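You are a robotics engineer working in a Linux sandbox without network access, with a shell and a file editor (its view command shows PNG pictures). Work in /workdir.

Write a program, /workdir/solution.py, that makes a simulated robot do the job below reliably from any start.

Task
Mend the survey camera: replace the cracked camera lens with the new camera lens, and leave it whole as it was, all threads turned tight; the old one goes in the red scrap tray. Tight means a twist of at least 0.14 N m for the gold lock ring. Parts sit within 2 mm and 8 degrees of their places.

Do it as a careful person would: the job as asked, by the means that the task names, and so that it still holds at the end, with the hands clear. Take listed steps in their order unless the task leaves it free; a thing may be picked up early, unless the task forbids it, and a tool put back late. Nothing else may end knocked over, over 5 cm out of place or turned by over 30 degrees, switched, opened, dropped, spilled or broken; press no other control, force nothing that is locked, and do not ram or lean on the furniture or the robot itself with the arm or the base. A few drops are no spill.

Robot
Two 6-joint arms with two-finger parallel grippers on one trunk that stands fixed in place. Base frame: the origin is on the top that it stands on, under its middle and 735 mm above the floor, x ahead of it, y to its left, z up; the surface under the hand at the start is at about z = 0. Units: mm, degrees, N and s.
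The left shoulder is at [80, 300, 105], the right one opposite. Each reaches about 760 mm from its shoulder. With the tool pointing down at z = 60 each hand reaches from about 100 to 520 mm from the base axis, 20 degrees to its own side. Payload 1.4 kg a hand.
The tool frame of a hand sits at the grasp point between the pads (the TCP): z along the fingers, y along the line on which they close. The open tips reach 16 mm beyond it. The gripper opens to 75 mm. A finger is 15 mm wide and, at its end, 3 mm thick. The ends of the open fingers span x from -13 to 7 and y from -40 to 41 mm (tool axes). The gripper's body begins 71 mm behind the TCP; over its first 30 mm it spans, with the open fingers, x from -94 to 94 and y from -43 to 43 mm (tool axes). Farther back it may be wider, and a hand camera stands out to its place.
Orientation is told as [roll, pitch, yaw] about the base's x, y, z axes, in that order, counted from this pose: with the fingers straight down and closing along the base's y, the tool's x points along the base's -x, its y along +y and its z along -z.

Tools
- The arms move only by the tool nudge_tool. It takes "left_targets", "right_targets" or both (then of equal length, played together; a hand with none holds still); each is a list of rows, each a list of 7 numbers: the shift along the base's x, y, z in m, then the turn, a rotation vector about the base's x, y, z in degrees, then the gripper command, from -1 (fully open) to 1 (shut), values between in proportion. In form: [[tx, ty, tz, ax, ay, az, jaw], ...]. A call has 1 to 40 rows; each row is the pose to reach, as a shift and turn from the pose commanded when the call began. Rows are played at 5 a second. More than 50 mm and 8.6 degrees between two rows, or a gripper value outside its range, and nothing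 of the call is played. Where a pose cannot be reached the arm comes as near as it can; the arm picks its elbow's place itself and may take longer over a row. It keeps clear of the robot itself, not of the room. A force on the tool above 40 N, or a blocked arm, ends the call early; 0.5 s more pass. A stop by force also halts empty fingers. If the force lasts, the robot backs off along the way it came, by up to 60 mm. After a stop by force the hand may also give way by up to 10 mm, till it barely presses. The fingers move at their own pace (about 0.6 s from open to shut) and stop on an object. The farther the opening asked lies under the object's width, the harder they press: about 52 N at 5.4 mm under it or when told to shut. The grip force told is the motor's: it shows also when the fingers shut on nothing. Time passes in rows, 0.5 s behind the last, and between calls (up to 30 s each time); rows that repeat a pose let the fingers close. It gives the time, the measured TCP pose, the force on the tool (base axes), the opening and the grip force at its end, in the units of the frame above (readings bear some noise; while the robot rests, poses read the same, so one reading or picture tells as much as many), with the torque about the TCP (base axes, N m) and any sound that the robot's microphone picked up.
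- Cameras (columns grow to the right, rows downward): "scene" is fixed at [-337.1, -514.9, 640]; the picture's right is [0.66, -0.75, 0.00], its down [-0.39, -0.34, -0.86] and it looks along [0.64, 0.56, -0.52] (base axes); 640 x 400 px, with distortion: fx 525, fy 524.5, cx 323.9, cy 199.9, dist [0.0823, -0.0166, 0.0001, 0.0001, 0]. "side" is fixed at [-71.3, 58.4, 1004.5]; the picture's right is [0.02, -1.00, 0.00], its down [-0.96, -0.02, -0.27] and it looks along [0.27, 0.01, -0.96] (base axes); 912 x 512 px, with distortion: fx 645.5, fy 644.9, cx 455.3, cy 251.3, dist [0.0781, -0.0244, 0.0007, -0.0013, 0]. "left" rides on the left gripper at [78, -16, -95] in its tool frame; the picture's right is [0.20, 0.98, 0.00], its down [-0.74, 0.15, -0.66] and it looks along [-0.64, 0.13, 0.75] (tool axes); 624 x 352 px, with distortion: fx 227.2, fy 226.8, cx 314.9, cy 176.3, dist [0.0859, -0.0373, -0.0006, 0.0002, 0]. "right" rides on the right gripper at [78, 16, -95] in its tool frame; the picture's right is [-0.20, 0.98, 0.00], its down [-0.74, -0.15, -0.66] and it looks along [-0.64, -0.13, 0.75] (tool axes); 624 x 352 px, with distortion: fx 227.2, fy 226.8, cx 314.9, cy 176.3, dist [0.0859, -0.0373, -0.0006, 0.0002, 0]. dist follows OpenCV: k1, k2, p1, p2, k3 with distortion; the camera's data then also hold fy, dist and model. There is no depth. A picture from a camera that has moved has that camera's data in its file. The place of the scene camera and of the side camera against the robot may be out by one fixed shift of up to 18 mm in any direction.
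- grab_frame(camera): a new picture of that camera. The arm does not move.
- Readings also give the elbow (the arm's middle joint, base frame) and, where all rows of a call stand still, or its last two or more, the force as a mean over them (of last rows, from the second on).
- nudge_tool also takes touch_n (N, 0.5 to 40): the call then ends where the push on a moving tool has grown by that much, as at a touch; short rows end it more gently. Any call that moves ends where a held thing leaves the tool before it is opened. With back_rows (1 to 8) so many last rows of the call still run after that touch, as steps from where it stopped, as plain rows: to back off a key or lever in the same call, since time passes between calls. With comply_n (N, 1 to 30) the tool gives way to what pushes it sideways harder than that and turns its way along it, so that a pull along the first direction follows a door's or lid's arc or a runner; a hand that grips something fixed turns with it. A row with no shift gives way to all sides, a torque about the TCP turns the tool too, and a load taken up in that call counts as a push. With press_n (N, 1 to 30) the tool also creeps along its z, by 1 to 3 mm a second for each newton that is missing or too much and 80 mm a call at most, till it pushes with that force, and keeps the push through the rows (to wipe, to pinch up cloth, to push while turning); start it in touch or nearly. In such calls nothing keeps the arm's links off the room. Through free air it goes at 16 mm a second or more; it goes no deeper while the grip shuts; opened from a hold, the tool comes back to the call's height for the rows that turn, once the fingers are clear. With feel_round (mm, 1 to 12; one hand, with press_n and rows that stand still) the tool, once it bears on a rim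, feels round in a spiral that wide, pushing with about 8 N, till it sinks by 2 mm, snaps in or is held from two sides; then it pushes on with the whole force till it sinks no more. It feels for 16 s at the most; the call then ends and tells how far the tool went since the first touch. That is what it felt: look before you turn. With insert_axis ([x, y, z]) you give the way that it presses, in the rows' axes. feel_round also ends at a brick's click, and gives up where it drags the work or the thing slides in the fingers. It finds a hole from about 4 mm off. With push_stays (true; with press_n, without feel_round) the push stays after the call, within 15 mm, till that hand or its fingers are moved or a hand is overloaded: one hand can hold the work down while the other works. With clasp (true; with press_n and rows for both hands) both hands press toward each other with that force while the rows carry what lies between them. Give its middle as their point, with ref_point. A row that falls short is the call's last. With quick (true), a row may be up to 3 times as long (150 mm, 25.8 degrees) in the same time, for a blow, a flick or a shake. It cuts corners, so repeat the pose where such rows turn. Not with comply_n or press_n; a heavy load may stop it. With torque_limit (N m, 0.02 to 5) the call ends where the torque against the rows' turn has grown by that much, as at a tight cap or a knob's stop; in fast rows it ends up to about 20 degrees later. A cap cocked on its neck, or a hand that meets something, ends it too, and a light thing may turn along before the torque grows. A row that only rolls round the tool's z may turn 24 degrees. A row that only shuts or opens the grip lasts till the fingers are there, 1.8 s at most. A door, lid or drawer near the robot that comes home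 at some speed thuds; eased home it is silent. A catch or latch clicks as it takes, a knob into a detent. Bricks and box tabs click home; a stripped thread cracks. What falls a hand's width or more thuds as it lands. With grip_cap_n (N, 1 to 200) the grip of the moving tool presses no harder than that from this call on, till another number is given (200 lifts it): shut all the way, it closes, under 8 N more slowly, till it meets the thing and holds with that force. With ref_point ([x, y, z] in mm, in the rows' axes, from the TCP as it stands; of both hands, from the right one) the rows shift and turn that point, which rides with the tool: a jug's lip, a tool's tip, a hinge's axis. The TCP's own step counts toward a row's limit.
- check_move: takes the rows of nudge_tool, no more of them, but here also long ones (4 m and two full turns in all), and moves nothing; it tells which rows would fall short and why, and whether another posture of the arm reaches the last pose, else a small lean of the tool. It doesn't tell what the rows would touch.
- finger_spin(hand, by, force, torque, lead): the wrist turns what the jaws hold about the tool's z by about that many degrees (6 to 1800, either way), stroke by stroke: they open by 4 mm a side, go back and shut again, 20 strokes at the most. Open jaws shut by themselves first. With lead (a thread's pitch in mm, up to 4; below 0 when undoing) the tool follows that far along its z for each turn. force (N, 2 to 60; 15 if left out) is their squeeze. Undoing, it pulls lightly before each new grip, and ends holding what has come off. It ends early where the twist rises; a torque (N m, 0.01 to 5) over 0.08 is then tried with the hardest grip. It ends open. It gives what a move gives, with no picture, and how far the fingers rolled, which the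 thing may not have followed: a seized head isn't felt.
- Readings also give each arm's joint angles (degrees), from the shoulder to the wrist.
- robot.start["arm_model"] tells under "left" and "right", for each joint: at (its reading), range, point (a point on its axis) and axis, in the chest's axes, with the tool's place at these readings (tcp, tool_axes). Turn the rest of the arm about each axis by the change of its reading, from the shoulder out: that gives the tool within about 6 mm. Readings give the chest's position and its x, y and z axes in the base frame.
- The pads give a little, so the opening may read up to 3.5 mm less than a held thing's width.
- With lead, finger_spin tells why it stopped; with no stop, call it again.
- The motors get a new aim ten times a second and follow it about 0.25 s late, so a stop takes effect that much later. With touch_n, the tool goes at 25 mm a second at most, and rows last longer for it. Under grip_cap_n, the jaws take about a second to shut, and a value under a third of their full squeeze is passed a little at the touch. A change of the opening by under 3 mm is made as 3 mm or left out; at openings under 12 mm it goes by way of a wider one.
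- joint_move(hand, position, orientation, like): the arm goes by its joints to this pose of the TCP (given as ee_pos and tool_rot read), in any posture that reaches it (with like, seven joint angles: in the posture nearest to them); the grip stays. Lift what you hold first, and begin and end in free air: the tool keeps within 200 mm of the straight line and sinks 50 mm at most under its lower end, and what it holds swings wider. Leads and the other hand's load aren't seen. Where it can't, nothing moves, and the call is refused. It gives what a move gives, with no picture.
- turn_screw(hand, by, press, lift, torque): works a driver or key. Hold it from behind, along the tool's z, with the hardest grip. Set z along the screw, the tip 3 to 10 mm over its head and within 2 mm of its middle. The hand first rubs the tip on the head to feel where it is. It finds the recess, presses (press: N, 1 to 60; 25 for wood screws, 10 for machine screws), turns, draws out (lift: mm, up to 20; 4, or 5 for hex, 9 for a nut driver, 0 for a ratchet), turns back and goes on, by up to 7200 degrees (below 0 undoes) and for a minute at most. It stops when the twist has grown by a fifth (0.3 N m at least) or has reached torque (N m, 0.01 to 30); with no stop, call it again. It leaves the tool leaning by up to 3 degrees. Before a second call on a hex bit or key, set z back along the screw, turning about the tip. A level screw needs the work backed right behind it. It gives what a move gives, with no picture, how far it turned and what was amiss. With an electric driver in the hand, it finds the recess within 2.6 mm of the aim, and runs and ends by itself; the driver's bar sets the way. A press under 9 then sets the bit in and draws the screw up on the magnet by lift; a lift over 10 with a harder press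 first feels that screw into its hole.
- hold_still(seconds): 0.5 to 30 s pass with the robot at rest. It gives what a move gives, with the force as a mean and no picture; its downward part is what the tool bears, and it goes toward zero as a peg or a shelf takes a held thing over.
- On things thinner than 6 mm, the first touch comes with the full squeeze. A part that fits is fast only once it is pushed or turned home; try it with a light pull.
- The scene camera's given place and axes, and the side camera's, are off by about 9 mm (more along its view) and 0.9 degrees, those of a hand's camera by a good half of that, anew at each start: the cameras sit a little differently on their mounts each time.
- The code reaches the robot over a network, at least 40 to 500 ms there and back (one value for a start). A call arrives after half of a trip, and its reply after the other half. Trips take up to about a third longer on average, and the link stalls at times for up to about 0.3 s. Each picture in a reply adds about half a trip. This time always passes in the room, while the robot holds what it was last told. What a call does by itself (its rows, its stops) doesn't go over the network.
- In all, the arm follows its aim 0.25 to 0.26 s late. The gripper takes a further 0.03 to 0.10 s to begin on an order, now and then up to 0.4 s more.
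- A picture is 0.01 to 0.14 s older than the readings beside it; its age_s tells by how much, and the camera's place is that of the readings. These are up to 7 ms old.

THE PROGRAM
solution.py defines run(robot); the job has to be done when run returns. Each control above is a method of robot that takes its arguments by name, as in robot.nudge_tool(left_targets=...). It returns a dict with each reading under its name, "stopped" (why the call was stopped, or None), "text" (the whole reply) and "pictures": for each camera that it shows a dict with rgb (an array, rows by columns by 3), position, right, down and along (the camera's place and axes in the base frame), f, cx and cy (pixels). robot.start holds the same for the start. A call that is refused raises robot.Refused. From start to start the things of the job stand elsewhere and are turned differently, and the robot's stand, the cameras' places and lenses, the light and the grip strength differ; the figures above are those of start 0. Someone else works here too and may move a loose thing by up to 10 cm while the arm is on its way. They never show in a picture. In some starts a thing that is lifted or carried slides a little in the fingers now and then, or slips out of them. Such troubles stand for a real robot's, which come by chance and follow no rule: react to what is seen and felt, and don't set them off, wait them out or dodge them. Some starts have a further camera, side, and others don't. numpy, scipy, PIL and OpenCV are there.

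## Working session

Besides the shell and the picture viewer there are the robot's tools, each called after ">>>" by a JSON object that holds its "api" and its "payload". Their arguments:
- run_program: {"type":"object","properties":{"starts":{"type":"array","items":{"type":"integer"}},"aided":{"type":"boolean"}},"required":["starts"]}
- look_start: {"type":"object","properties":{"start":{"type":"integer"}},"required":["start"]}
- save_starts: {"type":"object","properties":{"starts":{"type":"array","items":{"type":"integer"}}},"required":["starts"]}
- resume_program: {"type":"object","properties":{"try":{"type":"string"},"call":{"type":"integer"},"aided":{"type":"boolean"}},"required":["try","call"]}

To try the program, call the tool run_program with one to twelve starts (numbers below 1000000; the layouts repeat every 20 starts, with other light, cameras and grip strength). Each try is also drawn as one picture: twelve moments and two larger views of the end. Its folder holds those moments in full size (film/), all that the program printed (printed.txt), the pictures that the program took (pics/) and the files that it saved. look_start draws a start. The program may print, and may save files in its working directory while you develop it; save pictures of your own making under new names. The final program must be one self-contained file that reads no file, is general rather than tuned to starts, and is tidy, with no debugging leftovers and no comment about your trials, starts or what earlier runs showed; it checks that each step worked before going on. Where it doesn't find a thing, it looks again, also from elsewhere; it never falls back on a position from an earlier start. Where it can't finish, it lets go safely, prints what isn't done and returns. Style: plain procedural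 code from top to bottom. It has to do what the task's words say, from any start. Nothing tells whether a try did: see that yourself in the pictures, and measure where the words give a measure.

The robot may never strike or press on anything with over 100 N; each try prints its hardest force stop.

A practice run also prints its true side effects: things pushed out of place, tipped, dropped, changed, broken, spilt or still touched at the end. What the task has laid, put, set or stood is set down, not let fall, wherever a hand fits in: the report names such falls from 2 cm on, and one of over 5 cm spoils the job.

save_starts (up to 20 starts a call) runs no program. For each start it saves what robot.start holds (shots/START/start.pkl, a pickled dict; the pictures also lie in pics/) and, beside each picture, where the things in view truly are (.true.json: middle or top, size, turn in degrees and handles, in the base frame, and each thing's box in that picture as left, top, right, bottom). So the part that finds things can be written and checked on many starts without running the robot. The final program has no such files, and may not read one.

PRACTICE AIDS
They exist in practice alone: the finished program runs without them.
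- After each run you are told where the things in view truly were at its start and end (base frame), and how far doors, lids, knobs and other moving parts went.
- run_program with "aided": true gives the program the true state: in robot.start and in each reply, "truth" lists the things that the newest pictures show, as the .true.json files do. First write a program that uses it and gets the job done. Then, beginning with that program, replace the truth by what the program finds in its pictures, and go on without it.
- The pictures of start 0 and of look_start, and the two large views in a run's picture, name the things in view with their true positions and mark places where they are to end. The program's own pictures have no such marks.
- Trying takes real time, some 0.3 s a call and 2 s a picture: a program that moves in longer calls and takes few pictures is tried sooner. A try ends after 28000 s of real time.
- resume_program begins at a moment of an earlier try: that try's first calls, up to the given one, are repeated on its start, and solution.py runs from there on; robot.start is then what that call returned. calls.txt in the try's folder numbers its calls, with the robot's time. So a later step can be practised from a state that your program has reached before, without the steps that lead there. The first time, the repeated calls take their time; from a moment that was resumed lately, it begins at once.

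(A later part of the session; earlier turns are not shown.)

```bash
cd /workdir; python3 -c "
import json,pickle
for s in range(20):
    d=pickle.load(open(f'shots/{s}/start.pkl','rb'))
    print('---',s,list(d['pictures'].keys()), d['pictures']['scene']['position'], d['pictures'].get('side',{}).get('position'), d['left_ee_pos'])
    seen={}
    for c in ['scene','side','left','right']:
        try: t=json.load(open(f'shots/{s}/pics/000_{c}.true.json'))
        except Exception as e: continue
        for o in (t if isinstance(t,list) else t.get('things',t)):
            seen.setdefault(o['name'],[o,[]])[1].append(c)
    for n,(o,cs) in seen.items():
        print('   ',n,{k:v for k,v in o.items() if k not in('name','box')},cs)
" | cut -c1-220
```

```text
--- 0 ['scene', 'right', 'left', 'side'] [-337.1 -514.9  640. ] [ -71.3   58.4 1004.5] [398.9, 296.7, 123.1]
    new camera lens {'centre': [150.0, 25.0, 20.0], 'size': [39.0, 39.0, 39.0], 'yaw': 8.0, 'tilt': 0, 'foot_top_z': [0.0, 39.0]} ['scene', 'side', 'left', 'right']
    gold lock ring {'centre': [230.0, 100.0, 79.0], 'size': [50.0, 50.0, 14.0], 'yaw': -90.0, 'tilt': 0, 'foot_top_z': [72.0, 86.0]} ['scene', 'side', 'left', 'right']
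    cracked camera lens {'centre': [230.0, 100.0, 83.0], 'size': [39.0, 39.0, 39.0], 'yaw': -90.0, 'tilt': 0, 'foot_top_z': [63.0, 102.0]} ['scene', 'side', 'left', 'right']
    optic scrap {'top': [200.0, -135.0, 4.0], 'size': [124.0, 94.0], 'yaw': -94.0} ['scene', 'side', 'left', 'right']
    black cell carrier {'centre': [470.0, -420.0, 49.0], 'size': [121.0, 55.0, 98.0], 'yaw': -100.0, 'tilt': 0, 'foot_top_z': [0.0, 98.0]} ['scene', 'side', 'left', 'right']
    leaflet {'centre': [512.0, 142.0, 133.0], 'size': [420.0, 193.0, 265.0], 'yaw': -90.0, 'tilt': 0, 'foot_top_z': [0.0, 265.0]} ['scene', 'side', 'left', 'right']
    red motor arm {'centre': [570.0, -220.0, 25.0], 'size': [101.0, 32.0, 50.0], 'yaw': 170.0, 'tilt': 0, 'foot_top_z': [0.0, 50.0]} ['scene', 'side', 'left', 'right']
    red scrap tray {'centre': [200.0, -135.0, 15.0], 'size': [130.0, 100.0, 30.0], 'yaw': -94.0, 'tilt': 0, 'foot_top_z': [0.0, 30.0]} ['scene', 'side', 'left', 'right']
--- 1 ['scene', 'right', 'left', 'side'] [-151.7 -527.3  702.9] [-185.3 -262.8 1258.8] [389.1, 218.3, 139.2]
    new camera lens {'centre': [236.0, 198.0, 20.0], 'size': [39.0, 39.0, 39.0], 'yaw': -1.0, 'tilt': 0, 'foot_top_z': [0.0, 39.0]} ['scene', 'side', 'left', 'right']
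    gold lock ring {'centre': [280.0, 50.0, 79.0], 'size': [50.0, 50.0, 14.0], 'yaw': -90.0, 'tilt': 0, 'foot_top_z': [72.0, 86.0]} ['scene', 'side', 'left', 'right']
    cracked camera lens {'centre': [280.0, 50.0, 83.0], 'size': [39.0, 39.0, 39.0], 'yaw': -90.0, 'tilt': 0, 'foot_top_z': [63.0, 102.0]} ['scene', 'side', 'left', 'right']
    optic scrap {'top': [250.0, -185.0, 4.0], 'size': [124.0, 94.0], 'yaw': -94.0} ['scene', 'side', 'left', 'right']
    leaflet {'centre': [490.0, 147.0, 133.0], 'size': [420.0, 193.0, 265.0], 'yaw': -87.0, 'tilt': 0, 'foot_top_z': [0.0, 265.0]} ['scene', 'side', 'left', 'right']
    red scrap tray {'centre': [250.0, -185.0, 15.0], 'size': [130.0, 100.0, 30.0], 'yaw': -94.0, 'tilt': 0, 'foot_top_z': [0.0, 30.0]} ['scene', 'side', 'left', 'right']
    red motor arm {'centre': [620.0, -270.0, 25.0], 'size': [101.0, 32.0, 50.0], 'yaw': 170.0, 'tilt': 0, 'foot_top_z': [0.0, 50.0]} ['scene', 'side', 'left', 'right']
    black cell carrier {'centre': [520.0, -470.0, 49.0], 'size': [121.0, 55.0, 98.0], 'yaw': -100.0, 'tilt': 0, 'foot_top_z': [0.0, 98.0]} ['scene', 'side', 'left', 'right']
--- 2 ['scene', 'right', 'left', 'side'] [676.5 383.8 770.5] [ -14.4   87.6 1274.4] [399.7, 296.4, 124.4]
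    new camera lens {'centre': [360.0, 117.0, 20.0], 'size': [39.0, 39.0, 39.0], 'yaw': -19.0, 'tilt': 2, 'foot_top_z': [0.0, 40.0]} ['scene', 'side', 'left', 'right']
    gold lock ring {'centre': [380.0, 0.0, 79.0], 'size': [50.0, 50.0, 14.0], 'yaw': -90.0, 'tilt': 0, 'foot_top_z': [72.0, 86.0]} ['scene', 'side', 'left', 'right']
    cracked camera lens {'centre': [380.0, 0.0, 83.0], 'size': [39.0, 39.0, 39.0], 'yaw': -90.0, 'tilt': 0, 'foot_top_z': [63.0, 102.0]} ['scene', 'side', 'left', 'right']
    optic scrap {'top': [350.0, -235.0, 4.0], 'size': [124.0, 94.0], 'yaw': -94.0} ['scene', 'side', 'left', 'right']
    red scrap tray {'centre': [350.0, -235.0, 15.0], 'size': [130.0, 100.0, 30.0], 'yaw': -94.0, 'tilt': 0, 'foot_top_z': [0.0, 30.0]} ['scene', 'side', 'left', 'right']
    red motor arm {'centre': [720.0, -320.0, 25.0], 'size': [101.0, 32.0, 50.0], 'yaw': 170.0, 'tilt': 0, 'foot_top_z': [0.0, 50.0]} ['scene', 'side', 'left', 'right']
    black cell carrier {'centre': [620.0, -520.0, 49.0], 'size': [121.0, 55.0, 98.0], 'yaw': -100.0, 'tilt': 0, 'foot_top_z': [0.0, 98.0]} ['scene', 'side', 'left', 'right']
    leaflet {'centre': [614.0, 3.0, 133.0], 'size': [420.0, 193.0, 265.0], 'yaw': -96.0, 'tilt': 0, 'foot_top_z': [0.0, 265.0]} ['scene', 'side', 'left', 'right']
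--- 3 ['scene', 'right', 'left', 'side'] [-132.9 -459.1  814. ] [ 58.8 233.7 983.6] [398.8, 296.4, 131.2]
    new camera lens {'centre': [111.0, 144.0, 20.0], 'size': [39.0, 39.0, 39.0], 'yaw': -161.0, 'tilt': 0, 'foot_top_z': [0.0, 39.0]} ['scene', 'side', 'left', 'right']
    gold lock ring {'centre': [280.0, 100.0, 79.0], 'size': [50.0, 50.0, 14.0], 'yaw': -90.0, 'tilt': 0, 'foot_top_z': [72.0, 86.0]} ['scene', 'side', 'left', 'right']
    cracked camera lens {'centre': [280.0, 100.0, 83.0], 'size': [39.0, 39.0, 39.0], 'yaw': -90.0, 'tilt': 0, 'foot_top_z': [63.0, 102.0]} ['scene', 'side', 'left', 'right']
    optic scrap {'top': [250.0, -135.0, 4.0], 'size': [124.0, 94.0], 'yaw': -94.0} ['scene', 'side', 'left', 'right']
    black cell carrier {'centre': [520.0, -420.0, 49.0], 'size': [121.0, 55.0, 98.0], 'yaw': -100.0, 'tilt': 0, 'foot_top_z': [0.0, 98.0]} ['scene', 'side', 'left', 'right']
    red motor arm {'centre': [620.0, -220.0, 25.0], 'size': [101.0, 32.0, 50.0], 'yaw': 170.0, 'tilt': 0, 'foot_top_z': [0.0, 50.0]} ['scene', 'side', 'left', 'right']
    red scrap tray {'centre': [250.0, -135.0, 15.0], 'size': [130.0, 100.0, 30.0], 'yaw': -94.0, 'tilt': 0, 'foot_top_z': [0.0, 30.0]} ['scene', 'side', 'left', 'right']
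    leaflet {'centre': [580.0, 92.0, 133.0], 'size': [420.0, 193.0, 265.0], 'yaw': -86.0, 'tilt': 0, 'foot_top_z': [0.0, 265.0]} ['scene', 'side', 'left', 'right']
--- 4 ['scene', 'right', 'left', 'side'] [-173.1 -240.6  795.7] [ -32.7  146.1 1277.1] [399.9, 296.7, 119.5]
    new camera lens {'centre': [238.0, 47.0, 20.0], 'size': [39.0, 39.0, 39.0], 'yaw': 61.0, 'tilt': 0, 'foot_top_z': [0.0, 39.0]} ['scene', 'side', 'left', 'right']
    gold lock ring {'centre': [330.0, 0.0, 79.0], 'size': [50.0, 50.0, 14.0], 'yaw': -90.0, 'tilt': 0, 'foot_top_z': [72.0, 86.0]} ['scene', 'side', 'left', 'right']
    cracked camera lens {'centre': [330.0, 0.0, 83.0], 'size': [39.0, 39.0, 39.0], 'yaw': -90.0, 'tilt': 0, 'foot_top_z': [63.0, 102.0]} ['scene', 'side', 'left', 'right']
    optic scrap {'top': [300.0, -235.0, 4.0], 'size': [124.0, 94.0], 'yaw': -94.0} ['scene', 'side', 'left', 'right']
    red scrap tray {'centre': [300.0, -235.0, 15.0], 'size': [130.0, 100.0, 30.0], 'yaw': -94.0, 'tilt': 0, 'foot_top_z': [0.0, 30.0]} ['scene', 'side', 'left', 'right']
    red motor arm {'centre': [670.0, -320.0, 25.0], 'size': [101.0, 32.0, 50.0], 'yaw': 170.0, 'tilt': 0, 'foot_top_z': [0.0, 50.0]} ['scene', 'side', 'left', 'right']
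    black cell carrier {'centre': [570.0, -520.0, 49.0], 'size': [121.0, 55.0, 98.0], 'yaw': -100.0, 'tilt': 0, 'foot_top_z': [0.0, 98.0]} ['scene', 'side', 'left', 'right']
    leaflet {'centre': [588.0, -41.0, 133.0], 'size': [420.0, 193.0, 265.0], 'yaw': -106.0, 'tilt': 0, 'foot_top_z': [0.0, 265.0]} ['scene', 'side', 'left', 'right']
--- 5 ['scene', 'right', 'left', 'side'] [-228.4 -489.7  686.6] [-54.6 105.7 956.9] [399.6, 296.2, 134.2]
    new camera lens {'centre': [219.0, 158.0, 20.0], 'size': [39.0, 39.0, 39.0], 'yaw': -130.0, 'tilt': 0, 'foot_top_z': [0.0, 39.0]} ['scene', 'side', 'left', 'right']
    gold lock ring {'centre': [230.0, 0.0, 79.0], 'size': [50.0, 50.0, 14.0], 'yaw': -90.0, 'tilt': 0, 'foot_top_z': [72.0, 86.0]} ['scene', 'side', 'left', 'right']
    cracked camera lens {'centre': [230.0, 0.0, 83.0], 'size': [39.0, 39.0, 39.0], 'yaw': -90.0, 'tilt': 0, 'foot_top_z': [63.0, 102.0]} ['scene', 'side', 'left', 'right']
    optic scrap {'top': [200.0, -235.0, 4.0], 'size': [124.0, 94.0], 'yaw': -94.0} ['scene', 'side', 'left', 'right']
    red motor arm {'centre': [570.0, -320.0, 25.0], 'size': [101.0, 32.0, 50.0], 'yaw': 170.0, 'tilt': 0, 'foot_top_z': [0.0, 50.0]} ['scene', 'side', 'left', 'right']
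    red scrap tray {'centre': [200.0, -235.0, 15.0], 'size': [130.0, 100.0, 30.0], 'yaw': -94.0, 'tilt': 0, 'foot_top_z': [0.0, 30.0]} ['scene', 'side', 'left', 'right']
    black cell carrier {'centre': [470.0, -520.0, 49.0], 'size': [121.0, 55.0, 98.0], 'yaw': -100.0, 'tilt': 0, 'foot_top_z': [0.0, 98.0]} ['scene', 'side', 'left', 'right']
    leaflet {'centre': [452.0, 8.0, 133.0], 'size': [420.0, 193.0, 265.0], 'yaw': -94.0, 'tilt': 0, 'foot_top_z': [0.0, 265.0]} ['scene', 'side', 'left', 'right']
--- 6 ['scene', 'right', 'left', 'side'] [  32.9 -531.8  786.3] [225.1  86.6 991.1] [399.6, 296.3, 130.3]
    new camera lens {'centre': [316.0, 100.0, 20.0], 'size': [39.0, 39.0, 39.0], 'yaw': 109.0, 'tilt': 0, 'foot_top_z': [0.0, 39.0]} ['scene', 'side', 'left', 'right']
    gold lock ring {'centre': [280.0, -50.0, 79.0], 'size': [50.0, 50.0, 14.0], 'yaw': -90.0, 'tilt': 0, 'foot_top_z': [72.0, 86.0]} ['scene', 'side', 'left', 'right']
    cracked camera lens {'centre': [280.0, -50.0, 83.0], 'size': [39.0, 39.0, 39.0], 'yaw': -90.0, 'tilt': 0, 'foot_top_z': [63.0, 102.0]} ['scene', 'side', 'left', 'right']
    optic scrap {'top': [250.0, -285.0, 4.0], 'size': [124.0, 94.0], 'yaw': -94.0} ['scene', 'side', 'left', 'right']
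    red scrap tray {'centre': [250.0, -285.0, 15.0], 'size': [130.0, 100.0, 30.0], 'yaw': -94.0, 'tilt': 0, 'foot_top_z': [0.0, 30.0]} ['scene', 'side', 'left', 'right']
    red motor arm {'centre': [620.0, -370.0, 25.0], 'size': [101.0, 32.0, 50.0], 'yaw': 170.0, 'tilt': 0, 'foot_top_z': [0.0, 50.0]} ['scene', 'side', 'left', 'right']
    leaflet {'centre': [555.0, 64.0, 133.0], 'size': [420.0, 193.0, 265.0], 'yaw': -84.0, 'tilt': 0, 'foot_top_z': [0.0, 265.0]} ['scene', 'side', 'left', 'right']
    black cell carrier {'centre': [520.0, -570.0, 49.0], 'size': [121.0, 55.0, 98.0], 'yaw': -100.0, 'tilt': 0, 'foot_top_z': [0.0, 98.0]} ['scene', 'side', 'left', 'right']
--- 7 ['scene', 'right', 'left', 'side'] [120.5 693.  571.6] [  -9.6 -105.7  958.8] [308.2, 296.4, 130.0]
    new camera lens {'centre': [205.0, 228.0, 20.0], 'size': [39.0, 39.0, 39.0], 'yaw': -74.0, 'tilt': 0, 'foot_top_z': [0.0, 39.0]} ['scene', 'side', 'left', 'right']
    gold lock ring {'centre': [230.0, 100.0, 79.0], 'size': [50.0, 50.0, 14.0], 'yaw': -90.0, 'tilt': 0, 'foot_top_z': [72.0, 86.0]} ['scene', 'side', 'left', 'right']
    cracked camera lens {'centre': [230.0, 100.0, 83.0], 'size': [39.0, 39.0, 39.0], 'yaw': -90.0, 'tilt': 0, 'foot_top_z': [63.0, 102.0]} ['scene', 'side', 'left', 'right']
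    optic scrap {'top': [200.0, -135.0, 4.0], 'size': [124.0, 94.0], 'yaw': -94.0} ['scene', 'side', 'left', 'right']
    black cell carrier {'centre': [470.0, -420.0, 49.0], 'size': [121.0, 55.0, 98.0], 'yaw': -100.0, 'tilt': 0, 'foot_top_z': [0.0, 98.0]} ['scene', 'side', 'left', 'right']
    red motor arm {'centre': [570.0, -220.0, 25.0], 'size': [101.0, 32.0, 50.0], 'yaw': 170.0, 'tilt': 0, 'foot_top_z': [0.0, 50.0]} ['scene', 'side', 'left', 'right']
    leaflet {'centre': [478.0, 120.0, 133.0], 'size': [420.0, 193.0, 265.0], 'yaw': -76.0, 'tilt': 0, 'foot_top_z': [0.0, 265.0]} ['scene', 'side', 'left', 'right']
    red scrap tray {'centre': [200.0, -135.0, 15.0], 'size': [130.0, 100.0, 30.0], 'yaw': -94.0, 'tilt': 0, 'foot_top_z': [0.0, 30.0]} ['scene', 'side', 'left', 'right']
--- 8 ['scene', 'right', 'left', 'side'] [-240.3 -444.5  617.9] [ 83.   68.9 959.3] [400.0, 296.3, 136.2]
    new camera lens {'centre': [269.0, 199.0, 20.0], 'size': [39.0, 39.0, 39.0], 'yaw': 62.0, 'tilt': 0, 'foot_top_z': [0.0, 39.0]} ['scene', 'side', 'left', 'right']
    gold lock ring {'centre': [380.0, 0.0, 79.0], 'size': [50.0, 50.0, 14.0], 'yaw': -90.0, 'tilt': 0, 'foot_top_z': [72.0, 86.0]} ['scene', 'side', 'left', 'right']
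    cracked camera lens {'centre': [380.0, 0.0, 83.0], 'size': [39.0, 39.0, 39.0], 'yaw': -90.0, 'tilt': 0, 'foot_top_z': [63.0, 102.0]} ['scene', 'side', 'left', 'right']
    optic scrap {'top': [350.0, -235.0, 4.0], 'size': [124.0, 94.0], 'yaw': -94.0} ['scene', 'side', 'left', 'right']
    red scrap tray {'centre': [350.0, -235.0, 15.0], 'size': [130.0, 100.0, 30.0], 'yaw': -94.0, 'tilt': 0, 'foot_top_z': [0.0, 30.0]} ['scene', 'side', 'left', 'right']
    leaflet {'centre': [555.0, 46.0, 133.0], 'size': [420.0, 193.0, 265.0], 'yaw': -97.0, 'tilt': 0, 'foot_top_z': [0.0, 265.0]} ['scene', 'side', 'left', 'right']
    red motor arm {'centre': [720.0, -320.0, 25.0], 'size': [101.0, 32.0, 50.0], 'yaw': 170.0, 'tilt': 0, 'foot_top_z': [0.0, 50.0]} ['scene', 'side', 'left', 'right']
    black cell carrier {'centre': [620.0, -520.0, 49.0], 'size': [121.0, 55.0, 98.0], 'yaw': -100.0, 'tilt': 0, 'foot_top_z': [0.0, 98.0]} ['scene', 'side', 'left', 'right']
--- 9 ['scene', 'right', 'left', 'side'] [ -17.2 -439.8  811.9] [-135.   -43.3 1284.8] [308.6, 297.2, 129.8]
    new camera lens {'centre': [265.0, 277.0, 20.0], 'size': [39.0, 39.0, 39.0], 'yaw': 115.0, 'tilt': 0, 'foot_top_z': [0.0, 39.0]} ['scene', 'side', 'left', 'right']
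    gold lock ring {'centre': [230.0, 50.0, 79.0], 'size': [50.0, 50.0, 14.0], 'yaw': -90.0, 'tilt': 0, 'foot_top_z': [72.0, 86.0]} ['scene', 'side', 'left', 'right']
    cracked camera lens {'centre': [230.0, 50.0, 83.0], 'size': [39.0, 39.0, 39.0], 'yaw': -90.0, 'tilt': 0, 'foot_top_z': [63.0, 102.0]} ['scene', 'side', 'left', 'right']
    optic scrap {'top': [200.0, -185.0, 4.0], 'size': [124.0, 94.0], 'yaw': -94.0} ['scene', 'side', 'left', 'right']
    red motor arm {'centre': [570.0, -270.0, 25.0], 'size': [101.0, 32.0, 50.0], 'yaw': 170.0, 'tilt': 0, 'foot_top_z': [0.0, 50.0]} ['scene', 'side', 'left', 'right']
    black cell carrier {'centre': [470.0, -470.0, 49.0], 'size': [121.0, 55.0, 98.0], 'yaw': -100.0, 'tilt': 0, 'foot_top_z': [0.0, 98.0]} ['scene', 'side', 'left', 'right']
    leaflet {'centre': [492.0, 176.0, 133.0], 'size': [420.0, 193.0, 265.0], 'yaw': -72.0, 'tilt': 0, 'foot_top_z': [0.0, 265.0]} ['scene', 'side', 'left', 'right']
    red scrap tray {'centre': [200.0, -185.0, 15.0], 'size': [130.0, 100.0, 30.0], 'yaw': -94.0, 'tilt': 0, 'foot_top_z': [0.0, 30.0]} ['scene', 'side', 'left', 'right']
--- 10 ['scene', 'right', 'left', 'side'] [-134.   351.6  857.8] [-106.1 -167.2 1311. ] [399.5, 296.6, 132.6]
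    new camera lens {'centre': [148.0, 182.0, 20.0], 'size': [39.0, 39.0, 39.0], 'yaw': 124.0, 'tilt': 0, 'foot_top_z': [0.0, 39.0]} ['scene', 'side', 'left', 'right']
    gold lock ring {'centre': [230.0, 0.0, 79.0], 'size': [50.0, 50.0, 14.0], 'yaw': -90.0, 'tilt': 0, 'foot_top_z': [72.0, 86.0]} ['scene', 'side', 'left', 'right']
    cracked camera lens {'centre': [230.0, 0.0, 83.0], 'size': [39.0, 39.0, 39.0], 'yaw': -90.0, 'tilt': 0, 'foot_top_z': [63.0, 102.0]} ['scene', 'side', 'left', 'right']
    optic scrap {'top': [200.0, -235.0, 4.0], 'size': [124.0, 94.0], 'yaw': -94.0} ['scene', 'side', 'left', 'right']
    red motor arm {'centre': [570.0, -320.0, 25.0], 'size': [101.0, 32.0, 50.0], 'yaw': 170.0, 'tilt': 0, 'foot_top_z': [0.0, 50.0]} ['scene', 'side', 'left', 'right']
    red scrap tray {'centre': [200.0, -235.0, 15.0], 'size': [130.0, 100.0, 30.0], 'yaw': -94.0, 'tilt': 0, 'foot_top_z': [0.0, 30.0]} ['scene', 'side', 'left', 'right']
    black cell carrier {'centre': [470.0, -520.0, 49.0], 'size': [121.0, 55.0, 98.0], 'yaw': -100.0, 'tilt': 0, 'foot_top_z': [0.0, 98.0]} ['scene', 'side', 'left', 'right']
    leaflet {'centre': [543.0, 70.0, 133.0], 'size': [420.0, 193.0, 265.0], 'yaw': -92.0, 'tilt': 0, 'foot_top_z': [0.0, 265.0]} ['scene', 'side', 'left', 'right']
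--- 11 ['scene', 'right', 'left', 'side'] [  28.3 -413.3  842. ] [  45.6  222.9 1027. ] [175.9, 529.7, 120.8]
    new camera lens {'centre': [268.0, 423.0, 20.0], 'size': [39.0, 39.0, 39.0], 'yaw': 137.0, 'tilt': 0, 'foot_top_z': [0.0, 39.0]} ['scene', 'side', 'left', 'right']
    gold lock ring {'centre': [280.0, 100.0, 79.0], 'size': [50.0, 50.0, 14.0], 'yaw': -90.0, 'tilt': 0, 'foot_top_z': [72.0, 86.0]} ['scene', 'side', 'left', 'right']
    cracked camera lens {'centre': [280.0, 100.0, 83.0], 'size': [39.0, 39.0, 39.0], 'yaw': -90.0, 'tilt': 0, 'foot_top_z': [63.0, 102.0]} ['scene', 'side', 'left', 'right']
    optic scrap {'top': [250.0, -135.0, 4.0], 'size': [124.0, 94.0], 'yaw': -94.0} ['scene', 'side', 'left', 'right']
    black cell carrier {'centre': [520.0, -420.0, 49.0], 'size': [121.0, 55.0, 98.0], 'yaw': -100.0, 'tilt': 0, 'foot_top_z': [0.0, 98.0]} ['scene', 'side', 'left', 'right']
    red motor arm {'centre': [620.0, -220.0, 25.0], 'size': [101.0, 32.0, 50.0], 'yaw': 170.0, 'tilt': 0, 'foot_top_z': [0.0, 50.0]} ['scene', 'side', 'left', 'right']
    red scrap tray {'centre': [250.0, -135.0, 15.0], 'size': [130.0, 100.0, 30.0], 'yaw': -94.0, 'tilt': 0, 'foot_top_z': [0.0, 30.0]} ['scene', 'side', 'left', 'right']
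--- 12 ['scene', 'right', 'left', 'side'] [ -50.7 -451.6  811.4] [-132.4  303.6 1297.8] [400.0, 296.3, 130.2]
    new camera lens {'centre': [248.0, 207.0, 20.0], 'size': [39.0, 39.0, 39.0], 'yaw': -59.0, 'tilt': 0, 'foot_top_z': [0.0, 39.0]} ['scene', 'side', 'left', 'right']
    gold lock ring {'centre': [330.0, 150.0, 79.0], 'size': [50.0, 50.0, 14.0], 'yaw': -90.0, 'tilt': 0, 'foot_top_z': [72.0, 86.0]} ['scene', 'side', 'left', 'right']
    cracked camera lens {'centre': [330.0, 150.0, 83.0], 'size': [39.0, 39.0, 39.0], 'yaw': -90.0, 'tilt': 0, 'foot_top_z': [63.0, 102.0]} ['scene', 'side', 'left', 'right']
    optic scrap {'top': [300.0, -85.0, 4.0], 'size': [124.0, 94.0], 'yaw': -94.0} ['scene', 'side', 'left', 'right']
    leaflet {'centre': [584.0, 254.0, 133.0], 'size': [420.0, 193.0, 265.0], 'yaw': -79.0, 'tilt': 0, 'foot_top_z': [0.0, 265.0]} ['scene', 'side', 'left', 'right']
    black cell carrier {'centre': [570.0, -370.0, 49.0], 'size': [121.0, 55.0, 98.0], 'yaw': -100.0, 'tilt': 0, 'foot_top_z': [0.0, 98.0]} ['scene', 'side', 'left', 'right']
    red scrap tray {'centre': [300.0, -85.0, 15.0], 'size': [130.0, 100.0, 30.0], 'yaw': -94.0, 'tilt': 0, 'foot_top_z': [0.0, 30.0]} ['scene', 'side', 'left', 'right']
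    red motor arm {'centre': [670.0, -170.0, 25.0], 'size': [101.0, 32.0, 50.0], 'yaw': 170.0, 'tilt': 0, 'foot_top_z': [0.0, 50.0]} ['scene', 'side', 'left', 'right']
--- 13 ['scene', 'right', 'left', 'side'] [-102.8 -526.8  611.4] [124.3   3.  957.6] [399.7, 296.8, 133.4]
    new camera lens {'centre': [298.0, 215.0, 20.0], 'size': [39.0, 39.0, 39.0], 'yaw': 166.0, 'tilt': 0, 'foot_top_z': [0.0, 39.0]} ['scene', 'side', 'left', 'right']
    gold lock ring {'centre': [380.0, 0.0, 79.0], 'size': [50.0, 50.0, 14.0], 'yaw': -90.0, 'tilt': 0, 'foot_top_z': [72.0, 86.0]} ['scene', 'side', 'left', 'right']
    cracked camera lens {'centre': [380.0, 0.0, 83.0], 'size': [39.0, 39.0, 39.0], 'yaw': -90.0, 'tilt': 0, 'foot_top_z': [63.0, 102.0]} ['scene', 'side', 'left', 'right']
    optic scrap {'top': [350.0, -235.0, 4.0], 'size': [124.0, 94.0], 'yaw': -94.0} ['scene', 'side', 'left', 'right']
    red scrap tray {'centre': [350.0, -235.0, 15.0], 'size': [130.0, 100.0, 30.0], 'yaw': -94.0, 'tilt': 0, 'foot_top_z': [0.0, 30.0]} ['scene', 'side', 'left', 'right']
    red motor arm {'centre': [720.0, -320.0, 25.0], 'size': [101.0, 32.0, 50.0], 'yaw': 170.0, 'tilt': 0, 'foot_top_z': [0.0, 50.0]} ['scene', 'side', 'left', 'right']
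    black cell carrier {'centre': [620.0, -520.0, 49.0], 'size': [121.0, 55.0, 98.0], 'yaw': -100.0, 'tilt': 0, 'foot_top_z': [0.0, 98.0]} ['scene', 'side', 'left', 'right']
    leaflet {'centre': [613.0, 12.0, 133.0], 'size': [420.0, 193.0, 265.0], 'yaw': -80.0, 'tilt': 0, 'foot_top_z': [0.0, 265.0]} ['scene', 'side', 'left', 'right']
--- 14 ['scene', 'right', 'left', 'side'] [  3.1 363.9 854.6] [ 150.1   27.  1343.3] [399.5, 296.4, 130.4]
    new camera lens {'centre': [214.0, -100.0, 20.0], 'size': [39.0, 39.0, 39.0], 'yaw': 2.0, 'tilt': 0, 'foot_top_z': [0.0, 39.0]} ['scene', 'side', 'left', 'right']
    gold lock ring {'centre': [330.0, -50.0, 79.0], 'size': [50.0, 50.0, 14.0], 'yaw': -90.0, 'tilt': 0, 'foot_top_z': [72.0, 86.0]} ['scene', 'side', 'left', 'right']
    cracked camera lens {'centre': [330.0, -50.0, 83.0], 'size': [39.0, 39.0, 39.0], 'yaw': -90.0, 'tilt': 0, 'foot_top_z': [63.0, 102.0]} ['scene', 'side', 'left', 'right']
    optic scrap {'top': [300.0, -285.0, 4.0], 'size': [124.0, 94.0], 'yaw': -94.0} ['scene', 'side', 'left', 'right']
    red scrap tray {'centre': [300.0, -285.0, 15.0], 'size': [130.0, 100.0, 30.0], 'yaw': -94.0, 'tilt': 0, 'foot_top_z': [0.0, 30.0]} ['scene', 'side', 'left', 'right']
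    leaflet {'centre': [594.0, -81.0, 133.0], 'size': [420.0, 193.0, 265.0], 'yaw': -97.0, 'tilt': 0, 'foot_top_z': [0.0, 265.0]} ['scene', 'side', 'left', 'right']
    red motor arm {'centre': [670.0, -370.0, 25.0], 'size': [101.0, 32.0, 50.0], 'yaw': 170.0, 'tilt': 0, 'foot_top_z': [0.0, 50.0]} ['scene', 'side', 'left', 'right']
    black cell carrier {'centre': [570.0, -570.0, 49.0], 'size': [121.0, 55.0, 98.0], 'yaw': -100.0, 'tilt': 0, 'foot_top_z': [0.0, 98.0]} ['scene', 'side', 'left', 'right']
--- 15 ['scene', 'right', 'left', 'side'] [-182.1  638.6 1139.4] [-200.5  -21.6 1331.9] [399.7, 296.1, 129.3]
    new camera lens {'centre': [106.0, 19.0, 20.0], 'size': [39.0, 39.0, 39.0], 'yaw': 42.0, 'tilt': 0, 'foot_top_z': [0.0, 39.0]} ['scene', 'side', 'left', 'right']
    gold lock ring {'centre': [230.0, 0.0, 79.0], 'size': [50.0, 50.0, 14.0], 'yaw': -90.0, 'tilt': 0, 'foot_top_z': [72.0, 86.0]} ['scene', 'side', 'left', 'right']
    cracked camera lens {'centre': [230.0, 0.0, 83.0], 'size': [39.0, 39.0, 39.0], 'yaw': -90.0, 'tilt': 0, 'foot_top_z': [63.0, 102.0]} ['scene', 'side', 'left', 'right']
    optic scrap {'top': [200.0, -235.0, 4.0], 'size': [124.0, 94.0], 'yaw': -94.0} ['scene', 'side', 'left', 'right']
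    red scrap tray {'centre': [200.0, -235.0, 15.0], 'size': [130.0, 100.0, 30.0], 'yaw': -94.0, 'tilt': 0, 'foot_top_z': [0.0, 30.0]} ['scene', 'side', 'left', 'right']
    red motor arm {'centre': [570.0, -320.0, 25.0], 'size': [101.0, 32.0, 50.0], 'yaw': 170.0, 'tilt': 0, 'foot_top_z': [0.0, 50.0]} ['scene', 'side', 'left', 'right']
    black cell carrier {'centre': [470.0, -520.0, 49.0], 'size': [121.0, 55.0, 98.0], 'yaw': -100.0, 'tilt': 0, 'foot_top_z': [0.0, 98.0]} ['scene', 'side', 'left', 'right']
    leaflet {'centre': [472.0, -34.0, 133.0], 'size': [420.0, 193.0, 265.0], 'yaw': -96.0, 'tilt': 0, 'foot_top_z': [0.0, 265.0]} ['scene', 'side', 'left', 'right']
--- 16 ['scene', 'right', 'left', 'side'] [-158.7 -412.3  728.2] [ 313.4   59.8 1048. ] [399.7, 296.9, 130.0]
    new camera lens {'centre': [544.0, 215.0, 20.0], 'size': [39.0, 39.0, 39.0], 'yaw': 117.0, 'tilt': 0, 'foot_top_z': [0.0, 39.0]} ['scene', 'side', 'left', 'right']
    gold lock ring {'centre': [380.0, 100.0, 79.0], 'size': [50.0, 50.0, 14.0], 'yaw': -90.0, 'tilt': 0, 'foot_top_z': [72.0, 86.0]} ['scene', 'side', 'left', 'right']
    cracked camera lens {'centre': [380.0, 100.0, 83.0], 'size': [39.0, 39.0, 39.0], 'yaw': -90.0, 'tilt': 0, 'foot_top_z': [63.0, 102.0]} ['scene', 'side', 'left', 'right']
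    optic scrap {'top': [350.0, -135.0, 4.0], 'size': [124.0, 94.0], 'yaw': -94.0} ['scene', 'side', 'left', 'right']
    red scrap tray {'centre': [350.0, -135.0, 15.0], 'size': [130.0, 100.0, 30.0], 'yaw': -94.0, 'tilt': 0, 'foot_top_z': [0.0, 30.0]} ['scene', 'side', 'left', 'right']
    black cell carrier {'centre': [620.0, -420.0, 49.0], 'size': [121.0, 55.0, 98.0], 'yaw': -100.0, 'tilt': 0, 'foot_top_z': [0.0, 98.0]} ['scene', 'side', 'left', 'right']
    leaflet {'centre': [699.0, 168.0, 133.0], 'size': [420.0, 193.0, 265.0], 'yaw': -94.0, 'tilt': 0, 'foot_top_z': [0.0, 265.0]} ['scene', 'side', 'left', 'right']
    red motor arm {'centre': [720.0, -220.0, 25.0], 'size': [101.0, 32.0, 50.0], 'yaw': 170.0, 'tilt': 0, 'foot_top_z': [0.0, 50.0]} ['scene', 'side', 'left', 'right']
--- 17 ['scene', 'right', 'left', 'side'] [-398.4 -717.9  893. ] [-67.3 199.8 935.4] [399.8, 296.4, 116.9]
    new camera lens {'centre': [183.0, 118.0, 20.0], 'size': [39.0, 39.0, 39.0], 'yaw': 108.0, 'tilt': 0, 'foot_top_z': [0.0, 39.0]} ['scene', 'side', 'left', 'right']
    gold lock ring {'centre': [230.0, 0.0, 79.0], 'size': [50.0, 50.0, 14.0], 'yaw': -90.0, 'tilt': 0, 'foot_top_z': [72.0, 86.0]} ['scene', 'side', 'left', 'right']
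    cracked camera lens {'centre': [230.0, 0.0, 83.0], 'size': [39.0, 39.0, 39.0], 'yaw': -90.0, 'tilt': 0, 'foot_top_z': [63.0, 102.0]} ['scene', 'side', 'left', 'right']
    optic scrap {'top': [200.0, -235.0, 4.0], 'size': [124.0, 94.0], 'yaw': -94.0} ['scene', 'side', 'left', 'right']
    red motor arm {'centre': [570.0, -320.0, 25.0], 'size': [101.0, 32.0, 50.0], 'yaw': 170.0, 'tilt': 0, 'foot_top_z': [0.0, 50.0]} ['scene', 'side', 'left', 'right']
    red scrap tray {'centre': [200.0, -235.0, 15.0], 'size': [130.0, 100.0, 30.0], 'yaw': -94.0, 'tilt': 0, 'foot_top_z': [0.0, 30.0]} ['scene', 'side', 'left', 'right']
    black cell carrier {'centre': [470.0, -520.0, 49.0], 'size': [121.0, 55.0, 98.0], 'yaw': -100.0, 'tilt': 0, 'foot_top_z': [0.0, 98.0]} ['scene', 'side', 'left', 'right']
    leaflet {'centre': [513.0, -27.0, 133.0], 'size': [420.0, 193.0, 265.0], 'yaw': -87.0, 'tilt': 0, 'foot_top_z': [0.0, 265.0]} ['scene', 'side', 'left', 'right']
--- 18 ['scene', 'right', 'left', 'side'] [-208.3 -797.8  873.1] [-53.8 -40.6 926.9] [399.4, 296.5, 130.3]
    new camera lens {'centre': [315.0, 183.0, 20.0], 'size': [39.0, 39.0, 39.0], 'yaw': -171.0, 'tilt': 0, 'foot_top_z': [0.0, 39.0]} ['scene', 'side', 'left', 'right']
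    gold lock ring {'centre': [280.0, 0.0, 79.0], 'size': [50.0, 50.0, 14.0], 'yaw': -90.0, 'tilt': 0, 'foot_top_z': [72.0, 86.0]} ['scene', 'side', 'left', 'right']
    cracked camera lens {'centre': [280.0, 0.0, 83.0], 'size': [39.0, 39.0, 39.0], 'yaw': -90.0, 'tilt': 0, 'foot_top_z': [63.0, 102.0]} ['scene', 'side', 'left', 'right']
    optic scrap {'top': [250.0, -235.0, 4.0], 'size': [124.0, 94.0], 'yaw': -94.0} ['scene', 'side', 'left', 'right']
    red scrap tray {'centre': [250.0, -235.0, 15.0], 'size': [130.0, 100.0, 30.0], 'yaw': -94.0, 'tilt': 0, 'foot_top_z': [0.0, 30.0]} ['scene', 'side', 'left', 'right']
    red motor arm {'centre': [620.0, -320.0, 25.0], 'size': [101.0, 32.0, 50.0], 'yaw': 170.0, 'tilt': 0, 'foot_top_z': [0.0, 50.0]} ['scene', 'side', 'left', 'right']
    black cell carrier {'centre': [520.0, -520.0, 49.0], 'size': [121.0, 55.0, 98.0], 'yaw': -100.0, 'tilt': 0, 'foot_top_z': [0.0, 98.0]} ['scene', 'side', 'left', 'right']
    leaflet {'centre': [587.0, -36.0, 133.0], 'size': [420.0, 193.0, 265.0], 'yaw': -83.0, 'tilt': 0, 'foot_top_z': [0.0, 265.0]} ['scene', 'side', 'left', 'right']
--- 19 ['scene', 'right', 'left', 'side'] [200.5 473.5 824.7] [  3.2 -73.3 960.8] [399.8, 296.4, 106.9]
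    new camera lens {'centre': [380.0, -128.0, 20.0], 'size': [39.0, 39.0, 39.0], 'yaw': 156.0, 'tilt': 0, 'foot_top_z': [0.0, 39.0]} ['scene', 'side', 'left', 'right']
    gold lock ring {'centre': [280.0, -50.0, 79.0], 'size': [50.0, 50.0, 14.0], 'yaw': -90.0, 'tilt': 0, 'foot_top_z': [72.0, 86.0]} ['scene', 'side', 'left', 'right']
    cracked camera lens {'centre': [280.0, -50.0, 83.0], 'size': [39.0, 39.0, 39.0], 'yaw': -90.0, 'tilt': 0, 'foot_top_z': [63.0, 102.0]} ['scene', 'side', 'left', 'right']
    optic scrap {'top': [250.0, -285.0, 4.0], 'size': [124.0, 94.0], 'yaw': -94.0} ['scene', 'side', 'left', 'right']
    red scrap tray {'centre': [250.0, -285.0, 15.0], 'size': [130.0, 100.0, 30.0], 'yaw': -94.0, 'tilt': 0, 'foot_top_z': [0.0, 30.0]} ['scene', 'side', 'left', 'right']
    red motor arm {'centre': [620.0, -370.0, 25.0], 'size': [101.0, 32.0, 50.0], 'yaw': 170.0, 'tilt': 0, 'foot_top_z': [0.0, 50.0]} ['scene', 'side', 'left', 'right']
    leaflet {'centre': [564.0, -83.0, 133.0], 'size': [420.0, 193.0, 265.0], 'yaw': -103.0, 'tilt': 0, 'foot_top_z': [0.0, 265.0]} ['scene', 'side', 'left', 'right']
    black cell carrier {'centre': [520.0, -570.0, 49.0], 'size': [121.0, 55.0, 98.0], 'yaw': -100.0, 'tilt': 0, 'foot_top_z': [0.0, 98.0]} ['scene', 'side', 'left', 'right']
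```

```bash
cd /workdir; mkdir -p v; python3 -c "
import cv2,numpy as np
for cam,sz in (('scene',(640,400)),('side',(640,360))):
  for k in range(0,20,9):
    ims=[cv2.resize(cv2.imread(f'shots/{s}/pics/000_{cam}.png'),sz,interpolation=cv2.INTER_AREA) for s in range(k,min(k+9,20))]
    for i,im in enumerate(ims): cv2.putText(im,str(k+i),(5,25),0,0.9,(0,255,255),2)
    while len(ims)<9: ims.append(ims[0]*0)
    cv2.imwrite(f'v/{cam}{k}.png',np.vstack([np.hstack(ims[i:i+3]) for i in (0,3,6)]))
im=cv2.imread('shots/0/pics/000_scene.png')
cv2.imwrite('v/a.png',cv2.resize(im[60:330,220:490],None,fx=4,fy=4,interpolation=cv2.INTER_CUBIC))
im=cv2.imread('shots/0/pics/000_side.png')
cv2.imwrite('v/b.png',cv2.resize(im[0:320,270:640],None,fx=3.5,fy=3.5,interpolation=cv2.INTER_CUBIC))
"
```

```text
(no output)
```

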